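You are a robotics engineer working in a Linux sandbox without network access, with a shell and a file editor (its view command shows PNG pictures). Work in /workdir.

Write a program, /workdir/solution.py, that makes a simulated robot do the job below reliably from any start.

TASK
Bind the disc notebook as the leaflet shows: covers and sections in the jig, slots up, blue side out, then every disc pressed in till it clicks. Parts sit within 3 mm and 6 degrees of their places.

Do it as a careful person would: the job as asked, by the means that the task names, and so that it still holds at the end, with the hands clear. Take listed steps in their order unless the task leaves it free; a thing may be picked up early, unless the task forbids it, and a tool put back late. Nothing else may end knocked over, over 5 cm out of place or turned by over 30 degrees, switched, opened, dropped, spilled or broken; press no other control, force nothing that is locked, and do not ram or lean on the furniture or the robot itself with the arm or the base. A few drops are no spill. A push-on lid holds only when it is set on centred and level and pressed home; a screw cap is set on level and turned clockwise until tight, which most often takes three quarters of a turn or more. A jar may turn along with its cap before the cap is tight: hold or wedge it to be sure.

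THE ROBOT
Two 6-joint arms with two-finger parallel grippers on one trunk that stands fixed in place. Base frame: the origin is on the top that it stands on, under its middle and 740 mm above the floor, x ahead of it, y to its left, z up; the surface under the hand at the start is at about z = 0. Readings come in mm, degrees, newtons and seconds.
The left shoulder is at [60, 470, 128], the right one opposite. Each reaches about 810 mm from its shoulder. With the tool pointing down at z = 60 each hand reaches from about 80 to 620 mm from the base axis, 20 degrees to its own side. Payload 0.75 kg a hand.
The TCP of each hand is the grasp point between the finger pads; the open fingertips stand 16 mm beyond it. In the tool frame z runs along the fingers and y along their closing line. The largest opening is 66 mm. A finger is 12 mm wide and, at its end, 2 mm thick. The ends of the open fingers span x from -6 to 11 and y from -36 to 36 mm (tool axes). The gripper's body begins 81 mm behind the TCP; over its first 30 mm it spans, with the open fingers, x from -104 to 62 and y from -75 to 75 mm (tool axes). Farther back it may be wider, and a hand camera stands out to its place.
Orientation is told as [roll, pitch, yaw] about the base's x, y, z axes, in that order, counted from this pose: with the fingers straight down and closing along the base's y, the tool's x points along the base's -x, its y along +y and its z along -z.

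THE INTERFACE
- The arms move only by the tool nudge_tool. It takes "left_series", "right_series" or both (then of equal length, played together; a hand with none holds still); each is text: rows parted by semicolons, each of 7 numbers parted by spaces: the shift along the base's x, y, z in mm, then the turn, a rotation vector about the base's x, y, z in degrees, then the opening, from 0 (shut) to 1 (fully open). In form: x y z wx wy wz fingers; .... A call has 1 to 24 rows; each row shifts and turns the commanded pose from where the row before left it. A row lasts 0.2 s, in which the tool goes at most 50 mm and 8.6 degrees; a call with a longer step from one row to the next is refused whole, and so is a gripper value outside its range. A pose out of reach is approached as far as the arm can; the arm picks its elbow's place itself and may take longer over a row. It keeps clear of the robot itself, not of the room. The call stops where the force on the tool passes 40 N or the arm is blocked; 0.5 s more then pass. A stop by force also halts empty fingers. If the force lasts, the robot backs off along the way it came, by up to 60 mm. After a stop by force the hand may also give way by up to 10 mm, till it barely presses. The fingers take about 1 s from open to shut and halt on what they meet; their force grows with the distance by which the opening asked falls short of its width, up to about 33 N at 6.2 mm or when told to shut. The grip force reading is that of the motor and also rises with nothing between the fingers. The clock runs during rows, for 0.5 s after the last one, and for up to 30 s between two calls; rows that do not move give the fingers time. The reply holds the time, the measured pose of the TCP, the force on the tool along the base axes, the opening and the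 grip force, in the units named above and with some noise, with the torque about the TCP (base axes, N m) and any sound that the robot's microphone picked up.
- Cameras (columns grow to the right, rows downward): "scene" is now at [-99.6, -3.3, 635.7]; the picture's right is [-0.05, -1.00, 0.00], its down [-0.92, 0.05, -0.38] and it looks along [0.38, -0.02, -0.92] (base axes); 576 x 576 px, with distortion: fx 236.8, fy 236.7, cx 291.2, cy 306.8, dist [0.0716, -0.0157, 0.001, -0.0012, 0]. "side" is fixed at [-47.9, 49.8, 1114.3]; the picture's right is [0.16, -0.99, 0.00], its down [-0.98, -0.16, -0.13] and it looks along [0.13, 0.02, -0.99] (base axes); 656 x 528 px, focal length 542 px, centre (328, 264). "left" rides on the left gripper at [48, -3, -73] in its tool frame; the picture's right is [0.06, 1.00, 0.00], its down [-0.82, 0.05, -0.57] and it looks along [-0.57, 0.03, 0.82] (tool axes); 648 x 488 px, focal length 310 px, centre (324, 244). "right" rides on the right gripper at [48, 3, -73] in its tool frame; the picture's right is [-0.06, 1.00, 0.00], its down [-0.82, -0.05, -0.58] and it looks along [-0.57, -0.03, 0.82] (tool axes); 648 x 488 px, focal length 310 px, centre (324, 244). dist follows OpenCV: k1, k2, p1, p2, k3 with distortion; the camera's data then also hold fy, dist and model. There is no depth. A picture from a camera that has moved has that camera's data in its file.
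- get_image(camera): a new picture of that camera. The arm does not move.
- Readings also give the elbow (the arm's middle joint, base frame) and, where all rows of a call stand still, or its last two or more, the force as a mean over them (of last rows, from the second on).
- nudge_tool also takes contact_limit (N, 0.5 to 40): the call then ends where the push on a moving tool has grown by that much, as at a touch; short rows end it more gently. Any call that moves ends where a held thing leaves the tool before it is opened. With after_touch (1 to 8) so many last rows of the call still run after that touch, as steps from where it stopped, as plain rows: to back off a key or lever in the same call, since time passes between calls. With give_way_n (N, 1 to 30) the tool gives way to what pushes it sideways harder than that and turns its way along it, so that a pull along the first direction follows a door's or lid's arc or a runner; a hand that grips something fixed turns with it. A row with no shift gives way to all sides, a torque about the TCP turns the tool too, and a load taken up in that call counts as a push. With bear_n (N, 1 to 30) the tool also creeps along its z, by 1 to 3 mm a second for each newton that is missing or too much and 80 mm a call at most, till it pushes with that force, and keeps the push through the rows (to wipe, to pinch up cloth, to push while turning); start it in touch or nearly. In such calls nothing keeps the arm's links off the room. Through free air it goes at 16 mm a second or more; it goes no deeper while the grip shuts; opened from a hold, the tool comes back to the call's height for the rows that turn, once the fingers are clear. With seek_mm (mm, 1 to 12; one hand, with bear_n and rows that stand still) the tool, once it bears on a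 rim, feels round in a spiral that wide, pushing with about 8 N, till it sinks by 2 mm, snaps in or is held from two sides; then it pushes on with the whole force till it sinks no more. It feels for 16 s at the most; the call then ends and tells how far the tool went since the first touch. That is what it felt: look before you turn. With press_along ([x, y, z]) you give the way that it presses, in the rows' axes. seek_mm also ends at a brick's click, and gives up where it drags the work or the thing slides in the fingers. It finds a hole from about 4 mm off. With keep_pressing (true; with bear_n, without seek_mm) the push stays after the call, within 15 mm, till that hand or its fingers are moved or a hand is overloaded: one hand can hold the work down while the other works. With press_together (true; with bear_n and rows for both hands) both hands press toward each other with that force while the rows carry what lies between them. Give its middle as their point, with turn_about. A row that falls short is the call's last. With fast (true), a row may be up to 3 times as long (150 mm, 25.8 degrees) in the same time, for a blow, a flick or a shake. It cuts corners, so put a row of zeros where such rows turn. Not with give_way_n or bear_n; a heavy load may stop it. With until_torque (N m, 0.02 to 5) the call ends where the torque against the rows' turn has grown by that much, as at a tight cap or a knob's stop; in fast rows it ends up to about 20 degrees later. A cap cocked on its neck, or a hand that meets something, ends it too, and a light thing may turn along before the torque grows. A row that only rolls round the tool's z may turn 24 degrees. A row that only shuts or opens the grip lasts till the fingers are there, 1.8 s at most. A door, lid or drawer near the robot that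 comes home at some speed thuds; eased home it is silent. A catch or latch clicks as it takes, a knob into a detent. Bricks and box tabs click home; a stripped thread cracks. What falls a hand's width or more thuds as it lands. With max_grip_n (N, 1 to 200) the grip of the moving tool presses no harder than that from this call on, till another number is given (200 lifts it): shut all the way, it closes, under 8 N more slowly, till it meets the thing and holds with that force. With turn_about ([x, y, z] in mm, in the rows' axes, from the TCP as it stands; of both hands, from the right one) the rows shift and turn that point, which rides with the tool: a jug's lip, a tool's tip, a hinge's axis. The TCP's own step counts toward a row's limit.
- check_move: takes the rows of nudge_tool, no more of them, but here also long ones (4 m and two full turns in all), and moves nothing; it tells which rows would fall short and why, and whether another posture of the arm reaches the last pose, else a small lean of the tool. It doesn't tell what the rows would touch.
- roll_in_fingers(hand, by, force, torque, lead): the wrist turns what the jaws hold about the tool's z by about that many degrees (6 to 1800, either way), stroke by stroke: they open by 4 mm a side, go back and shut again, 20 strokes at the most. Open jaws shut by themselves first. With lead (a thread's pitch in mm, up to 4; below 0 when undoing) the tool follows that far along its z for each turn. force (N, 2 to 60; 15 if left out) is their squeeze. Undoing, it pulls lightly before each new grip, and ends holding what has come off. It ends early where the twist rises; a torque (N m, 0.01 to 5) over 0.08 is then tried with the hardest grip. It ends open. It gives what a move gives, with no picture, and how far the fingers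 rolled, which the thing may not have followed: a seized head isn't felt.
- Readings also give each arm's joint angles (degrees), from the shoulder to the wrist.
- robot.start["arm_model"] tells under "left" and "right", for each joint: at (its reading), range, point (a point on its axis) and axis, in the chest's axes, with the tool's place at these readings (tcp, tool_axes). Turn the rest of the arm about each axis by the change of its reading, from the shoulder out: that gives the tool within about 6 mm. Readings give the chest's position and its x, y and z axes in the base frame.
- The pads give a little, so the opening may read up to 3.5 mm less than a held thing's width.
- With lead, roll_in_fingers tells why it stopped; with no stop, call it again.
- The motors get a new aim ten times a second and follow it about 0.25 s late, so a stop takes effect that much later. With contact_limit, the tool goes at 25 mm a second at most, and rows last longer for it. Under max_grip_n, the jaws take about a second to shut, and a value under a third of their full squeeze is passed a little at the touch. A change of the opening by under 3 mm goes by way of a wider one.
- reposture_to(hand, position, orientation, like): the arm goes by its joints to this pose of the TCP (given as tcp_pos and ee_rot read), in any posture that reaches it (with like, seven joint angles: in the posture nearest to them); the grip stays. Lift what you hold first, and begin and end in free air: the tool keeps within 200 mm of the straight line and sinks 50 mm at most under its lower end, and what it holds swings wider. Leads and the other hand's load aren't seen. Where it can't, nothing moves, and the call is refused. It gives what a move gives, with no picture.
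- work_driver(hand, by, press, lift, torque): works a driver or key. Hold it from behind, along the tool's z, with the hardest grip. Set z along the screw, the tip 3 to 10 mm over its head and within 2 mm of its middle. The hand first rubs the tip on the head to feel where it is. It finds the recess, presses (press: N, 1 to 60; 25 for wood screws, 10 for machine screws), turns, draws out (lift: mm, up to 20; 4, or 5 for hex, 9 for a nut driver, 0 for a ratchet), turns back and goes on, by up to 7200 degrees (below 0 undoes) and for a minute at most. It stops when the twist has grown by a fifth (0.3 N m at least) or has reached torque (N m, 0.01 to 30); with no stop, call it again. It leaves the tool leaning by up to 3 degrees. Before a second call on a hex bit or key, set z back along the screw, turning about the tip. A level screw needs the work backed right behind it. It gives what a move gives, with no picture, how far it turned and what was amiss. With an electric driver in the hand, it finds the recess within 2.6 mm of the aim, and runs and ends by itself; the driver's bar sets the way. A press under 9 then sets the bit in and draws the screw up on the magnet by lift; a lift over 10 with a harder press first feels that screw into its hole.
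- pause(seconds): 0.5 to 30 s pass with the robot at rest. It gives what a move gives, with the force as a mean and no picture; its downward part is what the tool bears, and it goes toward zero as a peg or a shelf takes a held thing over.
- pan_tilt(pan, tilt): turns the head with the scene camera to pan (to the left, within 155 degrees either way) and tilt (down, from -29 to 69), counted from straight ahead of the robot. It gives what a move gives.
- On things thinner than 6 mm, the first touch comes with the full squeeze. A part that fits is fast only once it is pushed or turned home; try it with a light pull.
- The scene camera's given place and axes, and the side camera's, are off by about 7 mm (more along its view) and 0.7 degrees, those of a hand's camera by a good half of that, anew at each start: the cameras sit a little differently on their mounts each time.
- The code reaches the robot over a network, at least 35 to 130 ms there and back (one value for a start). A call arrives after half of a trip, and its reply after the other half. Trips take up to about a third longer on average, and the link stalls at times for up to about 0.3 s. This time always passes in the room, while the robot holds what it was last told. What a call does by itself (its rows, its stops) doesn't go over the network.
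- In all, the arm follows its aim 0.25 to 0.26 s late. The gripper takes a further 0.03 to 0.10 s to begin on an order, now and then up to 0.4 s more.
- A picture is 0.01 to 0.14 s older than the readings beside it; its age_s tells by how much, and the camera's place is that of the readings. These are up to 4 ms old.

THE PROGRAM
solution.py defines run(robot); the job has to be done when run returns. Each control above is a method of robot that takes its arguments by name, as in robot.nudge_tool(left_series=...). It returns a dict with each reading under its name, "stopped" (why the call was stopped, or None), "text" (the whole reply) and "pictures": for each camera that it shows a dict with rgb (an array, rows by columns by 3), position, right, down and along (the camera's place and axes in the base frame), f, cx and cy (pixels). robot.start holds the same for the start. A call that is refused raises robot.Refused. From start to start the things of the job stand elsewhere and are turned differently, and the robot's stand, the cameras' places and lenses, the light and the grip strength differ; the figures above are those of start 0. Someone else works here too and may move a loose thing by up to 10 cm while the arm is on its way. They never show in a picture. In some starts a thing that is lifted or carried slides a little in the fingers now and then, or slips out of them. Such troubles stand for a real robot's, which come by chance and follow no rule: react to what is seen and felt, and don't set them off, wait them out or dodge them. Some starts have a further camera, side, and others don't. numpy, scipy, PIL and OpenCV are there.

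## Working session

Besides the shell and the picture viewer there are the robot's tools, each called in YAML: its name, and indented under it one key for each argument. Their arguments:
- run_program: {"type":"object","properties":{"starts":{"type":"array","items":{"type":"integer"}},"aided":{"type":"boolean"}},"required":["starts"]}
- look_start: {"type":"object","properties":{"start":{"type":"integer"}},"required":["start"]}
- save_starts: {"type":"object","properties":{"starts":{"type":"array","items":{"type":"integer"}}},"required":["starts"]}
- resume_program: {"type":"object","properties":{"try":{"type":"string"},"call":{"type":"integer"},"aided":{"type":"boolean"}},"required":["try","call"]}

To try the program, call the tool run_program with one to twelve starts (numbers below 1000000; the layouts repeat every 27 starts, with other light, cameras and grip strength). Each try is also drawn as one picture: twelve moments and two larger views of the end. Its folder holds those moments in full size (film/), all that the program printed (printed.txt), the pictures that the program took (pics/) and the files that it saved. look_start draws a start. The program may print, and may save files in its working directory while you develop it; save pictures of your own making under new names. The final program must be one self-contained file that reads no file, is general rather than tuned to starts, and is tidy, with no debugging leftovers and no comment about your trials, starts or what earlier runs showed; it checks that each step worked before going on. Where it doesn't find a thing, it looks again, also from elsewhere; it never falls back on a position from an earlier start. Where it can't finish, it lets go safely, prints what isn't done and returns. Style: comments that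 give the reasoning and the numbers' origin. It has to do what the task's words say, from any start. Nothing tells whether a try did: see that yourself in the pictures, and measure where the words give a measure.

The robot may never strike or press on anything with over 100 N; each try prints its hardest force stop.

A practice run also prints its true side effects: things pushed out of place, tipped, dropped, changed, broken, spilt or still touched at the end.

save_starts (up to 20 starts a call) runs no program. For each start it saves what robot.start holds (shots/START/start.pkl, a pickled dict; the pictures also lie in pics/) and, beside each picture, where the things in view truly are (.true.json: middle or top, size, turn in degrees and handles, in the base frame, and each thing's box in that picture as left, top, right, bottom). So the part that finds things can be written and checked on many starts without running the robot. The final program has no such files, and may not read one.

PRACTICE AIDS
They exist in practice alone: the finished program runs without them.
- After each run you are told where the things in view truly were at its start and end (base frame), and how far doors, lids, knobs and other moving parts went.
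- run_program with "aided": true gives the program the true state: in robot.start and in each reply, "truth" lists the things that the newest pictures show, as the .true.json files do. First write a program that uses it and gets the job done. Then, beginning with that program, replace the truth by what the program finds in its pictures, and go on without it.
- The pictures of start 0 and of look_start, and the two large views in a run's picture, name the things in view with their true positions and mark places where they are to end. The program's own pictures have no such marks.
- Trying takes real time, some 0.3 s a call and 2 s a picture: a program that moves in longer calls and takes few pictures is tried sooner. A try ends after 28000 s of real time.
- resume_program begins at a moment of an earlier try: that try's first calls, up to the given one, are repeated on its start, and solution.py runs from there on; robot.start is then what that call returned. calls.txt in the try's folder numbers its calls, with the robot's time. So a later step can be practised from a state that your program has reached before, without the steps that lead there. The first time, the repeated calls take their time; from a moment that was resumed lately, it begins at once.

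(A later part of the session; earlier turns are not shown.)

run_program:
  starts: [7001,7002,7003,7004,7005,7006,7007,7008,7009,7010,7011,7012]

```text
start 7001: the program ran to its end; ended at 819 s after 448 calls; force stops 0; side effects: none; picture: runs/059_start7001/film.png
truly, at the start (base frame, mm): black back cover middle [95.0, 271.0, 62.0], turned -88.0 degrees; yellow leaf section middle [141.0, 273.0, 62.0], turned -88.0 degrees; white leaf section middle [231.0, 276.0, 62.0], turned -88.0 degrees; pink leaf section middle [51.0, 269.0, 62.0], turned -88.0 degrees; blue front cover middle [187.0, 275.0, 62.0], turned -88.0 degrees; binding disc middle [22.0, -194.0, 32.0], turned -118.0 degrees; binding disc middle [3.0, -229.0, 32.0], turned -118.0 degrees; binding disc middle [-16.0, -264.0, 32.0], turned -118.0 degrees; binding disc middle [-35.0, -299.0, 32.0], turned -118.0 degrees; binding disc middle [74.0, -244.0, 32.0], turned -118.0 degrees; binding disc middle [55.0, -280.0, 32.0], turned -118.0 degrees; binding disc middle [36.0, -315.0, 32.0], turned -118.0 degrees; box lid middle [510.0, -500.0, 78.0], turned -78.0 degrees; left clip middle [489.0, -403.0, 64.0], turned to -0.0 degrees (shut 0.0, open 100.0); clip box middle [510.0, -500.0, 38.0], turned -78.0 degrees; right clip middle [531.0, -597.0, 64.0], turned to -0.0 degrees (shut 0.0, open 100.0)
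truly, at the end (base frame, mm): black back cover middle [167.0, 1.0, 62.0], turned -90.0 degrees; yellow leaf section middle [161.0, 1.0, 62.0], turned -90.0 degrees; white leaf section middle [154.0, 0.0, 62.0], turned -90.0 degrees; pink leaf section middle [148.0, 0.0, 62.0], turned -90.0 degrees; blue front cover middle [144.0, 0.0, 62.0], turned -90.0 degrees; binding disc middle [154.0, -75.0, 120.0], turned -90.0 degrees; binding disc middle [154.0, 75.0, 120.0], turned -90.0 degrees; binding disc middle [154.0, 25.0, 120.0], turned -90.0 degrees; binding disc middle [154.0, 0.0, 120.0], turned -90.0 degrees; binding disc middle [154.0, 50.0, 120.0], turned -90.0 degrees; binding disc middle [154.0, -25.0, 120.0], turned -90.0 degrees; binding disc middle [154.0, -50.0, 120.0], turned -90.0 degrees; left clip middle [489.0, -403.0, 64.0], turned to -0.0 degrees (shut 0.0, open 100.0); box lid middle [510.0, -500.0, 78.0], turned -78.0 degrees; sheet rack middle [142.0, 273.0, 21.0], turned -88.0 degrees; pen pot middle [510.0, 520.0, 49.0], turned -90.0 degrees
truly, parts that move: left clip turns from 0 (shut) to 100 (open) degrees: -0 at the start, -0 to -0 on the way, -0 at the end; right clip turns from 0 (shut) to 100 (open) degrees: -0 at the start, -0 to -0 on the way, -0 at the end
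The notebook is bound: five sheets in order, blue side out, and seven discs clicked in.

start 7002: the program ran to its end; ended at 807 s after 450 calls; force stops 0; side effects: none; picture: runs/059_start7002/film.png
truly, at the start (base frame, mm): black back cover middle [62.0, 260.0, 62.0], turned -95.0 degrees; yellow leaf section middle [108.0, 256.0, 62.0], turned -95.0 degrees; white leaf section middle [198.0, 249.0, 62.0], turned -95.0 degrees; pink leaf section middle [18.0, 264.0, 62.0], turned -95.0 degrees; blue front cover middle [154.0, 252.0, 62.0], turned -95.0 degrees; binding disc middle [158.0, -226.0, 32.0], turned -124.0 degrees; binding disc middle [135.0, -260.0, 32.0], turned -124.0 degrees; binding disc middle [113.0, -293.0, 32.0], turned -124.0 degrees; binding disc middle [91.0, -326.0, 32.0], turned -124.0 degrees; binding disc middle [205.0, -282.0, 32.0], turned -124.0 degrees; binding disc middle [183.0, -315.0, 32.0], turned -124.0 degrees; binding disc middle [160.0, -348.0, 32.0], turned -124.0 degrees; disc notebook leaflet middle [390.0, 74.0, 133.0], turned -79.0 degrees; disc stand middle [152.0, -295.0, 11.0], turned -124.0 degrees; sheet rack middle [108.0, 256.0, 21.0], turned -95.0 degrees; left clip middle [539.0, -403.0, 64.0], turned to -0.0 degrees (shut 0.0, open 100.0)
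truly, at the end (base frame, mm): black back cover middle [217.0, 0.0, 62.0], turned -90.0 degrees; yellow leaf section middle [210.0, 0.0, 62.0], turned -90.0 degrees; white leaf section middle [204.0, 0.0, 62.0], turned -90.0 degrees; pink leaf section middle [198.0, 0.0, 62.0], turned -90.0 degrees; blue front cover middle [194.0, 0.0, 62.0], turned -90.0 degrees; binding disc middle [204.0, -75.0, 120.0], turned -90.0 degrees; binding disc middle [204.0, 50.0, 120.0], turned -91.0 degrees; binding disc middle [204.0, 0.0, 120.0], turned -91.0 degrees; binding disc middle [204.0, -50.0, 120.0], turned -90.0 degrees; binding disc middle [204.0, 75.0, 120.0], turned -91.0 degrees; binding disc middle [204.0, 25.0, 120.0], turned -91.0 degrees; binding disc middle [204.0, -25.0, 120.0], turned -90.0 degrees; disc stand middle [161.0, -282.0, 11.0], turned -121.0 degrees; left clip middle [539.0, -403.0, 64.0], turned to -0.0 degrees (shut 0.0, open 100.0); sheet rack middle [108.0, 257.0, 21.0], turned -95.0 degrees; box lid middle [560.0, -500.0, 78.0], turned -78.0 degrees
truly, parts that move: left clip turns from 0 (shut) to 100 (open) degrees: -0 at the start, -0 to -0 on the way, -0 at the end
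The notebook is bound: five sheets in order, blue side out, and seven discs clicked in.

start 7003: the program ran to its end; ended at 813 s after 447 calls; force stops 0; side effects: none; picture: runs/059_start7003/film.png
truly, at the start (base frame, mm): black back cover middle [122.0, 258.0, 62.0], turned -89.0 degrees; yellow leaf section middle [168.0, 258.0, 62.0], turned -89.0 degrees; white leaf section middle [258.0, 259.0, 62.0], turned -89.0 degrees; pink leaf section middle [78.0, 257.0, 62.0], turned -89.0 degrees; blue front cover middle [215.0, 259.0, 62.0], turned -89.0 degrees; binding disc middle [178.0, -183.0, 32.0], turned -108.0 degrees; binding disc middle [166.0, -221.0, 32.0], turned -108.0 degrees; binding disc middle [153.0, -259.0, 32.0], turned -108.0 degrees; binding disc middle [141.0, -297.0, 32.0], turned -108.0 degrees; binding disc middle [238.0, -224.0, 32.0], turned -108.0 degrees; binding disc middle [226.0, -262.0, 32.0], turned -108.0 degrees; binding disc middle [213.0, -300.0, 32.0], turned -108.0 degrees; sheet rack middle [168.0, 258.0, 21.0], turned -89.0 degrees; disc notebook leaflet middle [476.0, 7.0, 133.0], turned -77.0 degrees; disc stand middle [192.0, -251.0, 11.0], turned -108.0 degrees
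truly, at the end (base frame, mm): black back cover middle [217.0, 0.0, 62.0], turned -90.0 degrees; yellow leaf section middle [210.0, 0.0, 62.0], turned -90.0 degrees; white leaf section middle [204.0, 0.0, 62.0], turned -90.0 degrees; pink leaf section middle [198.0, 0.0, 62.0], turned -90.0 degrees; blue front cover middle [194.0, 0.0, 62.0], turned -90.0 degrees; binding disc middle [204.0, -75.0, 120.0], turned -90.0 degrees; binding disc middle [204.0, 50.0, 120.0], turned -90.0 degrees; binding disc middle [204.0, 0.0, 120.0], turned -90.0 degrees; binding disc middle [204.0, -50.0, 120.0], turned -90.0 degrees; binding disc middle [204.0, 75.0, 120.0], turned -90.0 degrees; binding disc middle [204.0, 25.0, 120.0], turned -90.0 degrees; binding disc middle [204.0, -25.0, 120.0], turned -90.0 degrees; sheet rack middle [168.0, 258.0, 21.0], turned -89.0 degrees; disc stand middle [192.0, -250.0, 11.0], turned -108.0 degrees; left clip middle [539.0, -403.0, 64.0], turned to -0.0 degrees (shut 0.0, open 100.0); box lid middle [560.0, -500.0, 78.0], turned -78.0 degrees
truly, parts that move: left clip turns from 0 (shut) to 100 (open) degrees: -0 at the start, -0 to -0 on the way, -0 at the end
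The notebook is bound: five sheets in order, blue side out, and seven discs clicked in.

start 7004: the program ran to its end; ended at 832 s after 471 calls; force stops 0; side effects: none; picture: runs/059_start7004/film.png
truly, at the start (base frame, mm): black back cover middle [44.0, 215.0, 62.0], turned -72.0 degrees; yellow leaf section middle [88.0, 229.0, 62.0], turned -72.0 degrees; white leaf section middle [173.0, 258.0, 62.0], turned -72.0 degrees; pink leaf section middle [3.0, 201.0, 62.0], turned -72.0 degrees; blue front cover middle [132.0, 244.0, 62.0], turned -72.0 degrees; binding disc middle [82.0, -238.0, 32.0], turned -66.0 degrees; binding disc middle [98.0, -275.0, 32.0], turned -66.0 degrees; binding disc middle [114.0, -311.0, 32.0], turned -66.0 degrees; binding disc middle [130.0, -348.0, 32.0], turned -66.0 degrees; binding disc middle [154.0, -228.0, 32.0], turned -66.0 degrees; binding disc middle [170.0, -265.0, 32.0], turned -66.0 degrees; binding disc middle [186.0, -302.0, 32.0], turned -66.0 degrees; left clip middle [489.0, -403.0, 64.0], turned to -0.0 degrees (shut 0.0, open 100.0); disc notebook leaflet middle [391.0, -37.0, 133.0], turned -82.0 degrees; box lid middle [510.0, -500.0, 78.0], turned -78.0 degrees; clip box middle [510.0, -500.0, 38.0], turned -78.0 degrees
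truly, at the end (base frame, mm): black back cover middle [167.0, 0.0, 62.0], turned -90.0 degrees; yellow leaf section middle [160.0, 1.0, 62.0], turned -90.0 degrees; white leaf section middle [154.0, 0.0, 62.0], turned -90.0 degrees; pink leaf section middle [148.0, 0.0, 62.0], turned -90.0 degrees; blue front cover middle [144.0, 0.0, 62.0], turned -90.0 degrees; binding disc middle [154.0, 50.0, 120.0], turned -90.0 degrees; binding disc middle [154.0, 0.0, 120.0], turned -90.0 degrees; binding disc middle [154.0, -25.0, 120.0], turned -90.0 degrees; binding disc middle [154.0, -50.0, 120.0], turned -90.0 degrees; binding disc middle [154.0, -75.0, 120.0], turned -90.0 degrees; binding disc middle [154.0, 75.0, 120.0], turned -90.0 degrees; binding disc middle [154.0, 25.0, 120.0], turned -90.0 degrees; left clip middle [489.0, -403.0, 64.0], turned to -0.0 degrees (shut 0.0, open 100.0); box lid middle [510.0, -500.0, 78.0], turned -78.0 degrees; pen pot middle [510.0, 520.0, 49.0], turned -90.0 degrees; disc stand middle [148.0, -256.0, 11.0], turned -66.0 degrees
truly, parts that move: left clip turns from 0 (shut) to 100 (open) degrees: -0 at the start, -0 to -0 on the way, -0 at the end; right clip turns from 0 (shut) to 100 (open) degrees: -0 at the start, -0 to -0 on the way, -0 at the end
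The notebook is bound: five sheets in order, blue side out, and seven discs clicked in.

start 7005: the program ran to its end; ended at 909 s after 507 calls; force stops 0; side effects: none; picture: runs/059_start7005/film.png
truly, at the start (base frame, mm): black back cover middle [149.0, -234.0, 62.0], turned 97.0 degrees; yellow leaf section middle [103.0, -239.0, 62.0], turned 97.0 degrees; white leaf section middle [13.0, -250.0, 62.0], turned 97.0 degrees; pink leaf section middle [192.0, -229.0, 62.0], turned 97.0 degrees; blue front cover middle [57.0, -245.0, 62.0], turned 97.0 degrees; binding disc middle [161.0, 242.0, 32.0], turned 89.0 degrees; binding disc middle [161.0, 282.0, 32.0], turned 89.0 degrees; binding disc middle [162.0, 322.0, 32.0], turned 89.0 degrees; binding disc middle [162.0, 362.0, 32.0], turned 89.0 degrees; binding disc middle [91.0, 263.0, 32.0], turned 89.0 degrees; binding disc middle [91.0, 303.0, 32.0], turned 89.0 degrees; binding disc middle [92.0, 343.0, 32.0], turned 89.0 degrees; disc stand middle [127.0, 302.0, 11.0], turned 89.0 degrees; sheet rack middle [103.0, -239.0, 21.0], turned 97.0 degrees
truly, at the end (base frame, mm): black back cover middle [83.0, 49.0, 62.0], turned 90.0 degrees; yellow leaf section middle [89.0, 49.0, 62.0], turned 90.0 degrees; white leaf section middle [96.0, 50.0, 62.0], turned 90.0 degrees; pink leaf section middle [102.0, 49.0, 62.0], turned 90.0 degrees; blue front cover middle [106.0, 49.0, 62.0], turned 90.0 degrees; binding disc middle [96.0, 125.0, 120.0], turned 90.0 degrees; binding disc middle [96.0, -25.0, 120.0], turned 90.0 degrees; binding disc middle [96.0, 25.0, 120.0], turned 90.0 degrees; binding disc middle [96.0, 75.0, 120.0], turned 90.0 degrees; binding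 disc middle [96.0, 0.0, 120.0], turned 90.0 degrees; binding disc middle [96.0, 50.0, 120.0], turned 90.0 degrees; binding disc middle [96.0, 100.0, 120.0], turned 90.0 degrees; disc stand middle [150.0, 290.0, 11.0], turned 89.0 degrees; sheet rack middle [102.0, -239.0, 21.0], turned 97.0 degrees
truly, parts that move: left clip turns from 0 (shut) to 100 (open) degrees: -0 at the start, -0 to -0 on the way, -0 at the end
The notebook is bound: five sheets in order, blue side out, and seven discs clicked in.

start 7006: the program ran to its end; ended at 793 s after 442 calls; force stops 0; side effects: none; picture: runs/059_start7006/film.png
truly, at the start (base frame, mm): black back cover middle [94.0, 230.0, 62.0], turned -79.0 degrees; yellow leaf section middle [139.0, 238.0, 62.0], turned -79.0 degrees; white leaf section middle [228.0, 255.0, 62.0], turned -79.0 degrees; pink leaf section middle [51.0, 222.0, 62.0], turned -79.0 degrees; blue front cover middle [185.0, 247.0, 62.0], turned -79.0 degrees; binding disc middle [37.0, -128.0, 32.0], turned -97.0 degrees; binding disc middle [32.0, -168.0, 32.0], turned -97.0 degrees; binding disc middle [27.0, -207.0, 32.0], turned -97.0 degrees; binding disc middle [22.0, -247.0, 32.0], turned -97.0 degrees; binding disc middle [104.0, -156.0, 32.0], turned -97.0 degrees; binding disc middle [99.0, -196.0, 32.0], turned -97.0 degrees; binding disc middle [94.0, -236.0, 32.0], turned -97.0 degrees; disc notebook leaflet middle [449.0, 36.0, 133.0], turned -71.0 degrees; sheet rack middle [139.0, 238.0, 21.0], turned -79.0 degrees; disc stand middle [63.0, -191.0, 11.0], turned -97.0 degrees; pen pot middle [560.0, 470.0, 49.0], turned -90.0 degrees
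truly, at the end (base frame, mm): black back cover middle [217.0, -50.0, 62.0], turned -90.0 degrees; yellow leaf section middle [210.0, -50.0, 62.0], turned -90.0 degrees; white leaf section middle [204.0, -50.0, 62.0], turned -90.0 degrees; pink leaf section middle [198.0, -50.0, 62.0], turned -90.0 degrees; blue front cover middle [194.0, -50.0, 62.0], turned -90.0 degrees; binding disc middle [204.0, -125.0, 120.0], turned -90.0 degrees; binding disc middle [204.0, 0.0, 120.0], turned -90.0 degrees; binding disc middle [204.0, -50.0, 120.0], turned -90.0 degrees; binding disc middle [204.0, -100.0, 120.0], turned -90.0 degrees; binding disc middle [204.0, 25.0, 120.0], turned -90.0 degrees; binding disc middle [204.0, -25.0, 120.0], turned -90.0 degrees; binding disc middle [204.0, -75.0, 120.0], turned -90.0 degrees; sheet rack middle [139.0, 238.0, 21.0], turned -79.0 degrees; left clip middle [539.0, -453.0, 64.0], turned to -0.0 degrees (shut 0.0, open 100.0); box lid middle [560.0, -550.0, 78.0], turned -78.0 degrees; pen pot middle [560.0, 470.0, 49.0], turned -90.0 degrees
truly, parts that move: left clip turns from 0 (shut) to 100 (open) degrees: -0 at the start, -0 to -0 on the way, -0 at the end
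The notebook is bound: five sheets in order, blue side out, and seven discs clicked in.

start 7007: the program ran to its end; ended at 898 s after 502 calls; force stops 0; side effects: none; picture: runs/059_start7007/film.png
truly, at the start (base frame, mm): black back cover middle [120.0, 242.0, 62.0], turned -106.0 degrees; yellow leaf section middle [165.0, 229.0, 62.0], turned -106.0 degrees; white leaf section middle [251.0, 204.0, 62.0], turned -106.0 degrees; pink leaf section middle [78.0, 254.0, 62.0], turned -106.0 degrees; blue front cover middle [209.0, 216.0, 62.0], turned -106.0 degrees; binding disc middle [106.0, -242.0, 32.0], turned -106.0 degrees; binding disc middle [95.0, -281.0, 32.0], turned -106.0 degrees; binding disc middle [84.0, -319.0, 32.0], turned -106.0 degrees; binding disc middle [74.0, -358.0, 32.0], turned -106.0 degrees; binding disc middle [168.0, -280.0, 32.0], turned -106.0 degrees; binding disc middle [157.0, -319.0, 32.0], turned -106.0 degrees; binding disc middle [146.0, -357.0, 32.0], turned -106.0 degrees; disc notebook leaflet middle [466.0, -146.0, 133.0], turned -99.0 degrees; sheet rack middle [165.0, 229.0, 21.0], turned -106.0 degrees; left clip middle [539.0, -453.0, 64.0], turned to -0.0 degrees (shut 0.0, open 100.0); disc stand middle [122.0, -309.0, 11.0], turned -106.0 degrees
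truly, at the end (base frame, mm): black back cover middle [216.0, -50.0, 62.0], turned -90.0 degrees; yellow leaf section middle [212.0, -50.0, 62.0], turned -90.0 degrees; white leaf section middle [206.0, -50.0, 62.0], turned -90.0 degrees; pink leaf section middle [199.0, -49.0, 62.0], turned -90.0 degrees; blue front cover middle [194.0, -49.0, 62.0], turned -90.0 degrees; binding disc middle [206.0, -125.0, 120.0], turned -90.0 degrees; binding disc middle [206.0, 0.0, 120.0], turned -90.0 degrees; binding disc middle [206.0, -50.0, 120.0], turned -90.0 degrees; binding disc middle [206.0, -100.0, 120.0], turned -90.0 degrees; binding disc middle [205.0, 25.0, 120.0], turned -90.0 degrees; binding disc middle [206.0, -25.0, 120.0], turned -90.0 degrees; binding disc middle [206.0, -75.0, 120.0], turned -90.0 degrees; disc stand middle [113.0, -288.0, 11.0], turned -103.0 degrees; sheet rack middle [164.0, 230.0, 21.0], turned -106.0 degrees; left clip middle [539.0, -453.0, 64.0], turned to -0.0 degrees (shut 0.0, open 100.0); box lid middle [560.0, -550.0, 78.0], turned -78.0 degrees
truly, parts that move: left clip turns from 0 (shut) to 100 (open) degrees: -0 at the start, -0 to -0 on the way, -0 at the end
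The notebook is bound: five sheets in order, blue side out, and seven discs clicked in.

start 7008: the program ran to its end; ended at 910 s after 494 calls; force stops 0; side effects: none; picture: runs/059_start7008/film.png
truly, at the start (base frame, mm): black back cover middle [79.0, 219.0, 62.0], turned -82.0 degrees; yellow leaf section middle [125.0, 225.0, 62.0], turned -82.0 degrees; white leaf section middle [215.0, 238.0, 62.0], turned -82.0 degrees; pink leaf section middle [36.0, 213.0, 62.0], turned -82.0 degrees; blue front cover middle [171.0, 232.0, 62.0], turned -82.0 degrees; binding disc middle [135.0, -222.0, 32.0], turned -120.0 degrees; binding disc middle [115.0, -257.0, 32.0], turned -120.0 degrees; binding disc middle [95.0, -291.0, 32.0], turned -120.0 degrees; binding disc middle [75.0, -326.0, 32.0], turned -120.0 degrees; binding disc middle [186.0, -274.0, 32.0], turned -120.0 degrees; binding disc middle [166.0, -309.0, 32.0], turned -120.0 degrees; binding disc middle [146.0, -343.0, 32.0], turned -120.0 degrees; disc notebook leaflet middle [455.0, 17.0, 133.0], turned -76.0 degrees; left clip middle [539.0, -453.0, 64.0], turned to -0.0 degrees (shut 0.0, open 100.0); disc stand middle [134.0, -291.0, 11.0], turned -120.0 degrees; sheet rack middle [125.0, 225.0, 21.0], turned -82.0 degrees
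truly, at the end (base frame, mm): black back cover middle [216.0, -50.0, 62.0], turned -90.0 degrees; yellow leaf section middle [212.0, -50.0, 62.0], turned -90.0 degrees; white leaf section middle [206.0, -50.0, 62.0], turned -90.0 degrees; pink leaf section middle [199.0, -50.0, 62.0], turned -90.0 degrees; blue front cover middle [195.0, -49.0, 62.0], turned -90.0 degrees; binding disc middle [206.0, -125.0, 120.0], turned -90.0 degrees; binding disc middle [206.0, 0.0, 120.0], turned -90.0 degrees; binding disc middle [206.0, -50.0, 120.0], turned -90.0 degrees; binding disc middle [206.0, -100.0, 120.0], turned -90.0 degrees; binding disc middle [206.0, 25.0, 120.0], turned -90.0 degrees; binding disc middle [206.0, -25.0, 120.0], turned -90.0 degrees; binding disc middle [206.0, -75.0, 120.0], turned -90.0 degrees; disc stand middle [143.0, -272.0, 11.0], turned -115.0 degrees; left clip middle [539.0, -453.0, 64.0], turned to -0.0 degrees (shut 0.0, open 100.0); sheet rack middle [125.0, 225.0, 21.0], turned -82.0 degrees; box lid middle [560.0, -550.0, 78.0], turned -78.0 degrees
truly, parts that move: left clip turns from 0 (shut) to 100 (open) degrees: -0 at the start, -0 to -0 on the way, -0 at the end
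The notebook is bound: five sheets in order, blue side out, and seven discs clicked in.

start 7009: the program ran to its end; ended at 930 s after 542 calls; force stops 0; side effects: none; picture: runs/059_start7009/film.png
truly, at the start (base frame, mm): black back cover middle [159.0, 229.0, 62.0], turned -101.0 degrees; yellow leaf section middle [204.0, 221.0, 62.0], turned -101.0 degrees; white leaf section middle [293.0, 204.0, 62.0], turned -101.0 degrees; pink leaf section middle [116.0, 237.0, 62.0], turned -101.0 degrees; blue front cover middle [250.0, 212.0, 62.0], turned -101.0 degrees; binding disc middle [185.0, -232.0, 32.0], turned -115.0 degrees; binding disc middle [167.0, -268.0, 32.0], turned -115.0 degrees; binding disc middle [150.0, -304.0, 32.0], turned -115.0 degrees; binding disc middle [133.0, -340.0, 32.0], turned -115.0 degrees; binding disc middle [239.0, -280.0, 32.0], turned -115.0 degrees; binding disc middle [222.0, -316.0, 32.0], turned -115.0 degrees; binding disc middle [205.0, -352.0, 32.0], turned -115.0 degrees; disc notebook leaflet middle [451.0, -52.0, 133.0], turned -89.0 degrees; sheet rack middle [204.0, 221.0, 21.0], turned -101.0 degrees; disc stand middle [189.0, -300.0, 11.0], turned -115.0 degrees; left clip middle [539.0, -453.0, 64.0], turned to -0.0 degrees (shut 0.0, open 100.0)
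truly, at the end (base frame, mm): black back cover middle [216.0, -49.0, 62.0], turned -90.0 degrees; yellow leaf section middle [211.0, -50.0, 62.0], turned -90.0 degrees; white leaf section middle [205.0, -50.0, 62.0], turned -90.0 degrees; pink leaf section middle [199.0, -50.0, 62.0], turned -90.0 degrees; blue front cover middle [194.0, -50.0, 62.0], turned -90.0 degrees; binding disc middle [205.0, -125.0, 120.0], turned -90.0 degrees; binding disc middle [205.0, 0.0, 120.0], turned -90.0 degrees; binding disc middle [205.0, -50.0, 120.0], turned -90.0 degrees; binding disc middle [205.0, -100.0, 120.0], turned -90.0 degrees; binding disc middle [205.0, 25.0, 120.0], turned -90.0 degrees; binding disc middle [205.0, -25.0, 120.0], turned -90.0 degrees; binding disc middle [205.0, -75.0, 120.0], turned -90.0 degrees; disc stand middle [209.0, -292.0, 11.0], turned -113.0 degrees; sheet rack middle [204.0, 221.0, 21.0], turned -101.0 degrees; left clip middle [539.0, -453.0, 64.0], turned to -0.0 degrees (shut 0.0, open 100.0); box lid middle [560.0, -550.0, 78.0], turned -78.0 degrees
truly, parts that move: left clip turns from 0 (shut) to 100 (open) degrees: -0 at the start, -0 to -0 on the way, -0 at the end
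The white sheet slipped out of the hand.
The white sheet slipped out of the hand.
The notebook is bound: five sheets in order, blue side out, and seven discs clicked in.

start 7010: the program ran to its end; ended at 889 s after 506 calls; force stops 0; side effects: none; picture: runs/059_start7010/film.png
truly, at the start (base frame, mm): black back cover middle [38.0, 217.0, 62.0], turned -98.0 degrees; yellow leaf section middle [84.0, 211.0, 62.0], turned -98.0 degrees; white leaf section middle [173.0, 199.0, 62.0], turned -98.0 degrees; pink leaf section middle [-5.0, 223.0, 62.0], turned -98.0 degrees; blue front cover middle [130.0, 204.0, 62.0], turned -98.0 degrees; binding disc middle [9.0, -207.0, 32.0], turned -103.0 degrees; binding disc middle [0.0, -246.0, 32.0], turned -103.0 degrees; binding disc middle [-9.0, -285.0, 32.0], turned -103.0 degrees; binding disc middle [-18.0, -324.0, 32.0], turned -103.0 degrees; binding disc middle [73.0, -242.0, 32.0], turned -103.0 degrees; binding disc middle [64.0, -281.0, 32.0], turned -103.0 degrees; binding disc middle [55.0, -320.0, 32.0], turned -103.0 degrees; left clip middle [440.0, -453.0, 64.0], turned to -0.0 degrees (shut 0.0, open 100.0); pen pot middle [460.0, 470.0, 49.0], turned -90.0 degrees; box lid middle [460.0, -550.0, 78.0], turned -78.0 degrees; clip box middle [460.0, -550.0, 38.0], turned -78.0 degrees
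truly, at the end (base frame, mm): black back cover middle [116.0, -50.0, 62.0], turned -90.0 degrees; yellow leaf section middle [112.0, -50.0, 62.0], turned -90.0 degrees; white leaf section middle [104.0, -50.0, 62.0], turned -90.0 degrees; pink leaf section middle [98.0, -50.0, 62.0], turned -90.0 degrees; blue front cover middle [94.0, -50.0, 62.0], turned -90.0 degrees; binding disc middle [104.0, -125.0, 120.0], turned -91.0 degrees; binding disc middle [104.0, 25.0, 120.0], turned -90.0 degrees; binding disc middle [104.0, -25.0, 120.0], turned -90.0 degrees; binding disc middle [104.0, -75.0, 120.0], turned -90.0 degrees; binding disc middle [104.0, 0.0, 120.0], turned -91.0 degrees; binding disc middle [104.0, -50.0, 120.0], turned -90.0 degrees; binding disc middle [104.0, -100.0, 120.0], turned -90.0 degrees; left clip middle [440.0, -453.0, 64.0], turned to -0.0 degrees (shut 0.0, open 100.0); box lid middle [460.0, -550.0, 78.0], turned -78.0 degrees; pen pot middle [460.0, 470.0, 49.0], turned -90.0 degrees; clip box middle [460.0, -550.0, 38.0], turned -78.0 degrees
truly, parts that move: left clip turns from 0 (shut) to 100 (open) degrees: -0 at the start, -0 to -0 on the way, -0 at the end
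The white sheet slipped out of the hand.
The notebook is bound: five sheets in order, blue side out, and seven discs clicked in.

start 7011: the program ran to its end; ended at 818 s after 463 calls; force stops 0; side effects: none; picture: runs/059_start7011/film.png
truly, at the start (base frame, mm): black back cover middle [70.0, 224.0, 62.0], turned -74.0 degrees; yellow leaf section middle [114.0, 237.0, 62.0], turned -74.0 degrees; white leaf section middle [201.0, 261.0, 62.0], turned -74.0 degrees; pink leaf section middle [28.0, 212.0, 62.0], turned -74.0 degrees; blue front cover middle [159.0, 249.0, 62.0], turned -74.0 degrees; binding disc middle [42.0, -200.0, 32.0], turned -102.0 degrees; binding disc middle [34.0, -239.0, 32.0], turned -102.0 degrees; binding disc middle [26.0, -278.0, 32.0], turned -102.0 degrees; binding disc middle [17.0, -318.0, 32.0], turned -102.0 degrees; binding disc middle [106.0, -234.0, 32.0], turned -102.0 degrees; binding disc middle [98.0, -273.0, 32.0], turned -102.0 degrees; binding disc middle [90.0, -312.0, 32.0], turned -102.0 degrees; disc notebook leaflet middle [469.0, -118.0, 133.0], turned -106.0 degrees; sheet rack middle [114.0, 237.0, 21.0], turned -74.0 degrees; disc stand middle [63.0, -266.0, 11.0], turned -102.0 degrees; left clip middle [540.0, -453.0, 64.0], turned to -0.0 degrees (shut 0.0, open 100.0)
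truly, at the end (base frame, mm): black back cover middle [215.0, -50.0, 62.0], turned -90.0 degrees; yellow leaf section middle [210.0, -50.0, 62.0], turned -90.0 degrees; white leaf section middle [204.0, -50.0, 62.0], turned -90.0 degrees; pink leaf section middle [198.0, -50.0, 62.0], turned -90.0 degrees; blue front cover middle [194.0, -50.0, 62.0], turned -90.0 degrees; binding disc middle [204.0, -125.0, 120.0], turned -90.0 degrees; binding disc middle [205.0, 0.0, 120.0], turned -90.0 degrees; binding disc middle [204.0, -50.0, 120.0], turned -90.0 degrees; binding disc middle [204.0, -100.0, 120.0], turned -90.0 degrees; binding disc middle [205.0, 25.0, 120.0], turned -90.0 degrees; binding disc middle [204.0, -25.0, 120.0], turned -90.0 degrees; binding disc middle [204.0, -75.0, 120.0], turned -90.0 degrees; left clip middle [540.0, -453.0, 64.0], turned to -0.0 degrees (shut 0.0, open 100.0); sheet rack middle [114.0, 237.0, 21.0], turned -74.0 degrees; box lid middle [560.0, -550.0, 78.0], turned -78.0 degrees; pen pot middle [560.0, 470.0, 49.0], turned -90.0 degrees
truly, parts that move: left clip turns from 0 (shut) to 100 (open) degrees: -0 at the start, -0 to -0 on the way, -0 at the end
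The notebook is bound: five sheets in order, blue side out, and seven discs clicked in.

start 7012: the program ran to its end; ended at 875 s after 466 calls; force stops 0; side effects: none; picture: runs/059_start7012/film.png
truly, at the start (base frame, mm): black back cover middle [106.0, 210.0, 62.0], turned -64.0 degrees; yellow leaf section middle [147.0, 231.0, 62.0], turned -64.0 degrees; white leaf section middle [228.0, 270.0, 62.0], turned -64.0 degrees; pink leaf section middle [67.0, 191.0, 62.0], turned -64.0 degrees; blue front cover middle [189.0, 251.0, 62.0], turned -64.0 degrees; binding disc middle [50.0, -214.0, 32.0], turned -112.0 degrees; binding disc middle [35.0, -251.0, 32.0], turned -112.0 degrees; binding disc middle [20.0, -288.0, 32.0], turned -112.0 degrees; binding disc middle [5.0, -325.0, 32.0], turned -112.0 degrees; binding disc middle [108.0, -258.0, 32.0], turned -112.0 degrees; binding disc middle [93.0, -295.0, 32.0], turned -112.0 degrees; binding disc middle [78.0, -333.0, 32.0], turned -112.0 degrees; disc notebook leaflet middle [432.0, -33.0, 133.0], turned -83.0 degrees; sheet rack middle [147.0, 231.0, 21.0], turned -64.0 degrees; left clip middle [539.0, -453.0, 64.0], turned to -0.0 degrees (shut 0.0, open 100.0); disc stand middle [59.0, -282.0, 11.0], turned -112.0 degrees
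truly, at the end (base frame, mm): black back cover middle [216.0, -50.0, 62.0], turned -90.0 degrees; yellow leaf section middle [210.0, -50.0, 62.0], turned -90.0 degrees; white leaf section middle [204.0, -50.0, 62.0], turned -90.0 degrees; pink leaf section middle [198.0, -50.0, 62.0], turned -90.0 degrees; blue front cover middle [194.0, -50.0, 62.0], turned -90.0 degrees; binding disc middle [204.0, -125.0, 120.0], turned -90.0 degrees; binding disc middle [204.0, 25.0, 120.0], turned -90.0 degrees; binding disc middle [204.0, -25.0, 120.0], turned -90.0 degrees; binding disc middle [204.0, -75.0, 120.0], turned -90.0 degrees; binding disc middle [204.0, 0.0, 120.0], turned -90.0 degrees; binding disc middle [204.0, -50.0, 120.0], turned -90.0 degrees; binding disc middle [204.0, -100.0, 120.0], turned -90.0 degrees; sheet rack middle [147.0, 230.0, 21.0], turned -64.0 degrees; left clip middle [539.0, -453.0, 64.0], turned to -0.0 degrees (shut 0.0, open 100.0); box lid middle [560.0, -550.0, 78.0], turned -78.0 degrees; pen pot middle [560.0, 470.0, 49.0], turned -90.0 degrees
truly, parts that move: left clip turns from 0 (shut) to 100 (open) degrees: -0 at the start, -0 to -0 on the way, -0 at the end
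The notebook is bound: five sheets in order, blue side out, and seven discs clicked in.
```

View /workdir/runs/059_start7009/film.png

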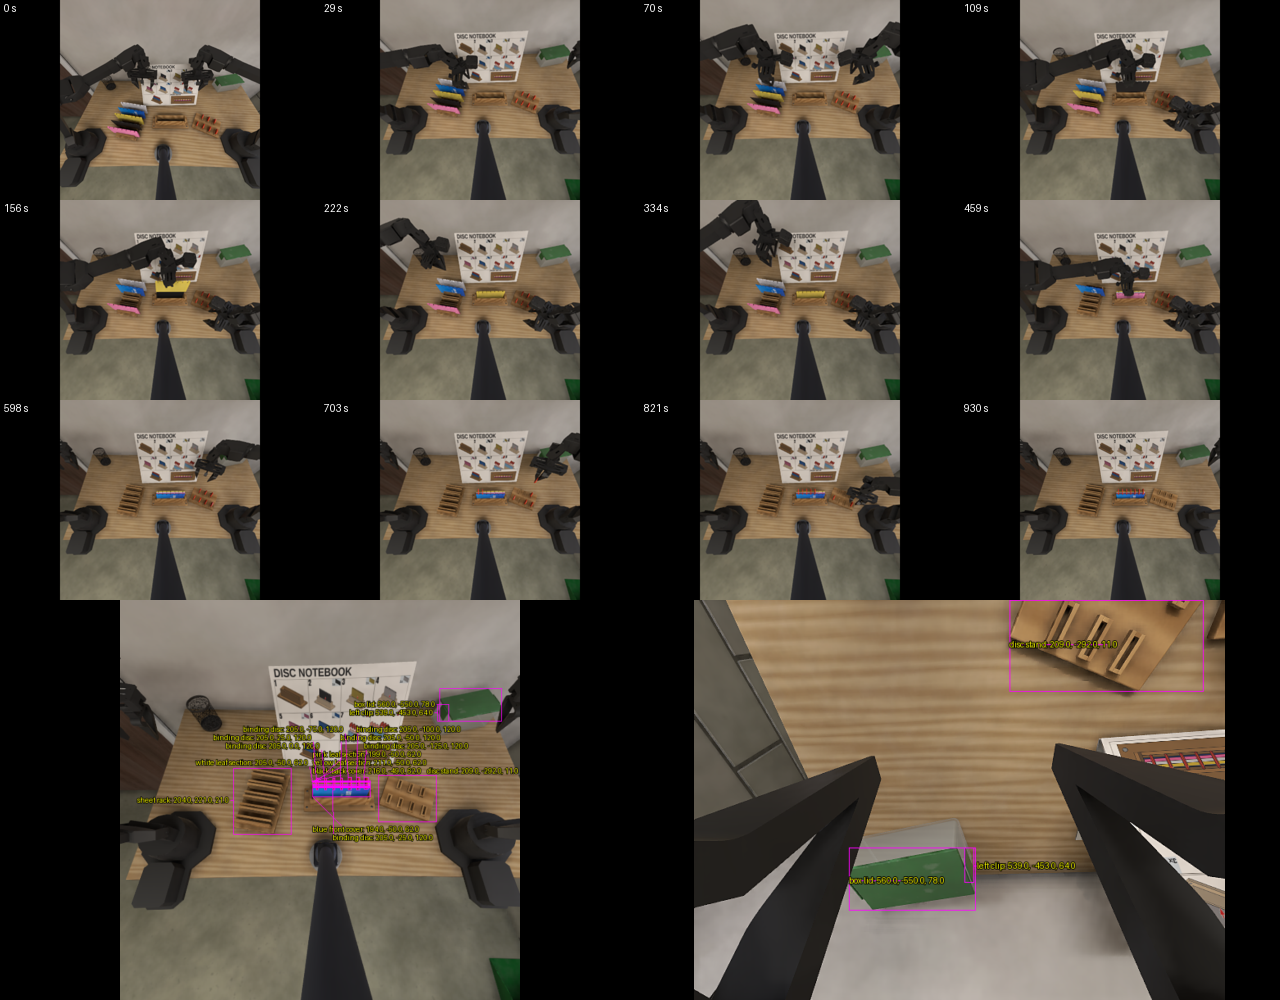

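View /workdir/runs/059_start7010/film.png

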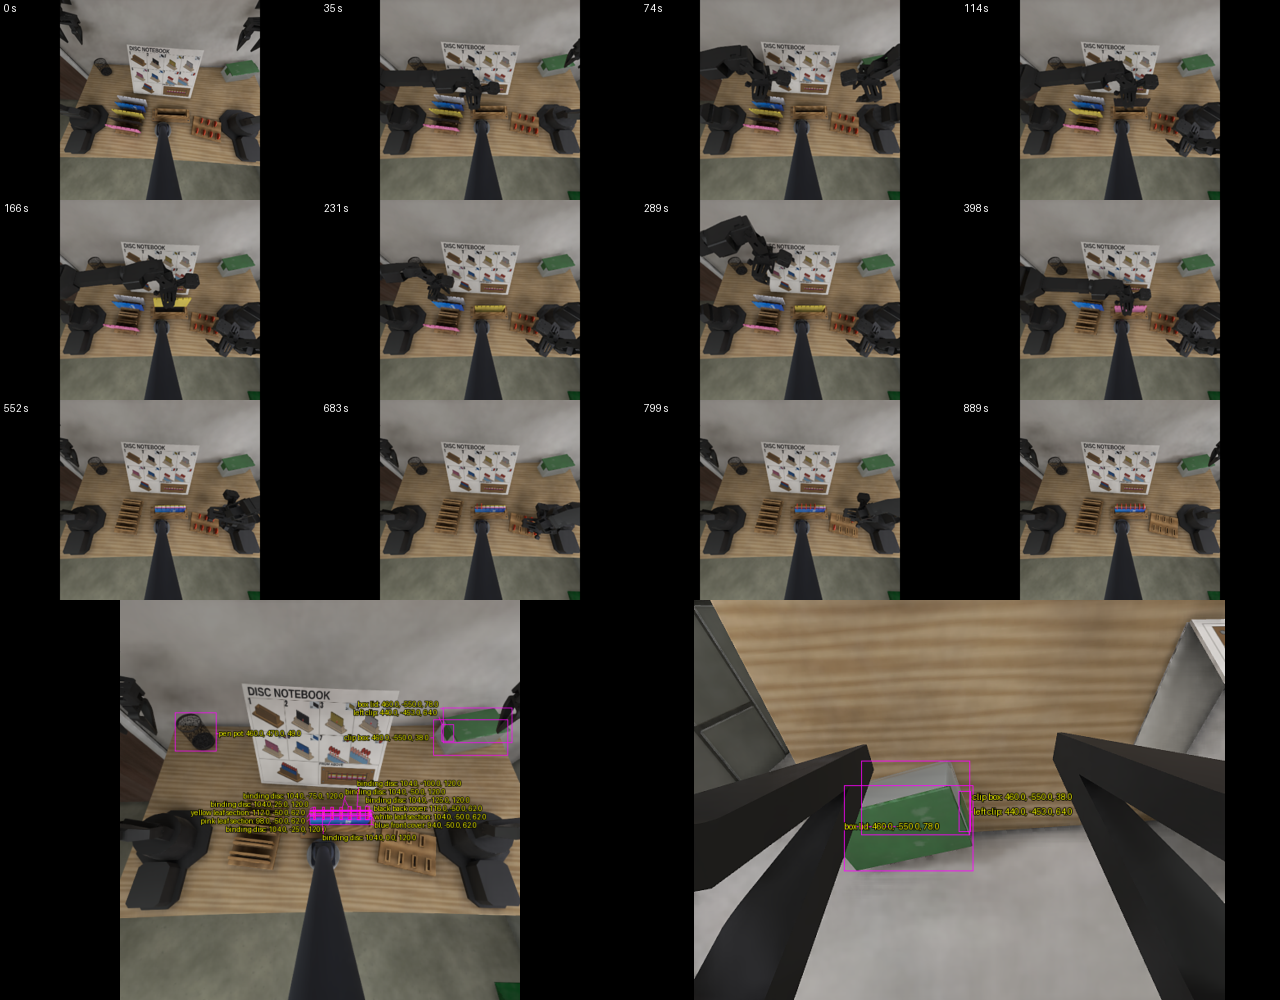

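```bash
cd /workdir; cmp solution.py dev/final_059.py && echo same; ls runs/059_start7009 runs/059_start7009/film; for s in 7009 7010; do echo == $s; cat runs/059_start$s/printed.txt; grep -n -i "left the\|slip\|thud\|stopped" runs/059_start$s/calls.txt | head -20; done; head -5 runs/059_start7009/calls.txt | cut -c1-300
```

```text
same
runs/059_start7009:
calls.txt
film
film.png
pics
printed.txt
solution.py

runs/059_start7009/film:
00_0s.png
01_29s.png
02_70s.png
03_109s.png
04_156s.png
05_222s.png
06_334s.png
07_459s.png
08_598s.png
09_703s.png
10_821s.png
11_930s.png
== 7009
The white sheet slipped out of the hand.
The white sheet slipped out of the hand.
The notebook is bound: five sheets in order, blue side out, and seven discs clicked in.
== 7010
The white sheet slipped out of the hand.
The notebook is bound: five sheets in order, blue side out, and seven discs clicked in.
1 0.8 s reposture_to
2 6.0 s nudge_tool
3 6.8 s reposture_to
4 11.3 s nudge_tool
5 12.5 s pan_tilt
```

```bash
cd /workdir && sed -n '/^[0-9]* 1[6-9][0-9]\.\|^[0-9]* 2[0-9][0-9]\.\|^[0-9]* 3[0-9][0-9]\./p' runs/059_start7009/calls.txt | awk '{printf "%s:%s:%s  ", $1,$2,$4} END{print ""}'; ls runs/059_start7009/pics | grep png | tr '\n' ' ' | cut -c1-3000
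```

```text
102:160.6:nudge_tool  103:161.9:nudge_tool  104:163.3:nudge_tool  105:164.7:nudge_tool  106:164.7:get_image  107:167.3:nudge_tool  108:169.1:nudge_tool  109:170.8:nudge_tool  110:172.2:nudge_tool  111:174.6:nudge_tool  112:175.9:nudge_tool  113:177.5:nudge_tool  114:179.1:nudge_tool  115:180.7:nudge_tool  116:183.0:nudge_tool  117:185.4:nudge_tool  118:187.8:nudge_tool  119:190.1:nudge_tool  120:196.1:nudge_tool  121:197.7:nudge_tool  122:199.9:nudge_tool  123:199.9:get_image  124:204.3:nudge_tool  125:204.4:get_image  126:205.8:nudge_tool  127:205.8:get_image  128:208.1:nudge_tool  129:210.7:nudge_tool  130:213.1:nudge_tool  131:213.1:get_image  132:214.5:nudge_tool  133:215.9:nudge_tool  134:217.3:nudge_tool  135:219.1:nudge_tool  136:221.8:nudge_tool  137:223.1:nudge_tool  138:224.3:nudge_tool  139:225.1:reposture_to  140:225.1:get_image  141:230.6:nudge_tool  142:231.3:nudge_tool  143:233.9:nudge_tool  144:238.7:nudge_tool  145:238.8:get_image  146:238.8:check_move  147:243.6:nudge_tool  148:243.7:get_image  149:243.8:check_move  150:245.5:nudge_tool  151:245.6:get_image  152:245.7:check_move  153:247.4:nudge_tool  154:247.5:get_image  155:247.6:check_move  156:249.8:nudge_tool  157:249.8:get_image  158:250.0:check_move  159:251.7:nudge_tool  160:251.8:get_image  161:251.9:check_move  162:253.6:nudge_tool  163:253.7:get_image  164:268.2:nudge_tool  165:268.3:get_image  166:270.9:nudge_tool  167:270.9:get_image  168:272.3:nudge_tool  169:272.3:get_image  170:274.6:nudge_tool  171:277.2:nudge_tool  172:279.6:nudge_tool  173:279.6:get_image  174:281.0:nudge_tool  175:282.4:nudge_tool  176:283.8:nudge_tool  177:285.4:nudge_tool  178:287.4:nudge_tool  179:288.7:nudge_tool  180:290.5:nudge_tool  181:291.3:reposture_to  182:291.4:get_image  183:296.8:nudge_tool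  184:297.5:nudge_tool  185:300.1:nudge_tool  186:304.9:nudge_tool  187:305.0:get_image  188:305.0:check_move  189:309.8:nudge_tool  190:309.9:get_image  191:309.9:check_move  192:311.7:nudge_tool  193:311.8:get_image  194:311.8:check_move  195:313.6:nudge_tool  196:313.7:get_image  197:313.8:check_move  198:315.9:nudge_tool  199:316.0:get_image  200:316.1:check_move  201:317.8:nudge_tool  202:317.9:get_image  203:318.0:check_move  204:319.8:nudge_tool  205:319.8:get_image  206:333.7:nudge_tool  207:333.7:get_image  208:336.2:nudge_tool  209:336.2:get_image  210:337.6:nudge_tool  211:337.7:get_image  212:340.1:nudge_tool  213:342.7:nudge_tool  214:342.8:get_image  215:344.2:nudge_tool  216:345.6:nudge_tool  217:346.9:nudge_tool  218:348.9:nudge_tool  219:351.7:nudge_tool  220:356.9:nudge_tool  221:356.9:get_image  222:359.4:nudge_tool  223:361.8:nudge_tool  224:363.2:nudge_tool  225:364.5:nudge_tool  226:365.9:nudge_tool  227:365.9:get_image  228:368.4:nudge_tool  229:370.8:nudge_tool  230:372.6:nudge_tool  231:374.4:nudge_tool  232:375.7:nudge_tool  233:378.1:nudge_tool  234:379.5:nudge_tool  235:381.1:nudge_tool  236:382.8:nudge_tool  237:384.4:nudge_tool  238:386.8:nudge_tool  239:389.1:nudge_tool  240:391.5:nudge_tool  241:393.9:nudge_tool  242:396.2:nudge_tool  243:398.6:nudge_tool  
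000_left.png 000_right.png 000_scene.png 000_side.png 008_scene.png 009_left.png 012_left.png 014_left.png 016_left.png 019_left.png 021_left.png 024_left.png 026_left.png 028_left.png 031_right.png 033_right.png 036_right.png 038_right.png 040_right.png 043_right.png 045_right.png 048_right.png 050_right.png 053_right.png 055_right.png 057_right.png 061_left.png 063_left.png 066_left.png 068_right.png 071_left.png 073_left.png 078_left.png 087_right.png 095_right.png 105_right.png 107_left.png 109_left.png 114_left.png 123_right.png 130_right.png 150_right.png 152_left.png 154_left.png 159_left.png 169_right.png 175_scene.png 178_left.png 181_left.png 184_left.png 187_left.png 191_left.png 194_left.png 197_right.png 199_left.png 201_left.png 205_left.png 215_right.png 221_scene.png 224_left.png 227_left.png 230_left.png 233_left.png 236_left.png 239_left.png 242_right.png 244_left.png 246_left.png 249_left.png 257_right.png 263_right.png 285_right.png 288_left.png 290_left.png 294_left.png 302_right.png 308_right.png 329_right.png 331_left.png 333_left.png 337_left.png 345_right.png 353_right.png 370_right.png 372_left.png 379_right.png 381_right.png 387_right.png 395_right.png 398_right.png 403_right.png 410_right.png 423_right.png 425_right.png 430_right.png 438_right.png 447_right.png 449_right.png 454_right.png 462_right.png 471_right.png 473_right.png 478_right.png 486_right.png 499_right.png 501_right.png 506_right.png 513_right.png 522_right.png 524_right.png 529_right.png 537_right.png 546_right.png 548_right.png 553_right.png 562_right.png 564_right.png 569_right.png 576_right.png 590_right.png 592_right.png 
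```

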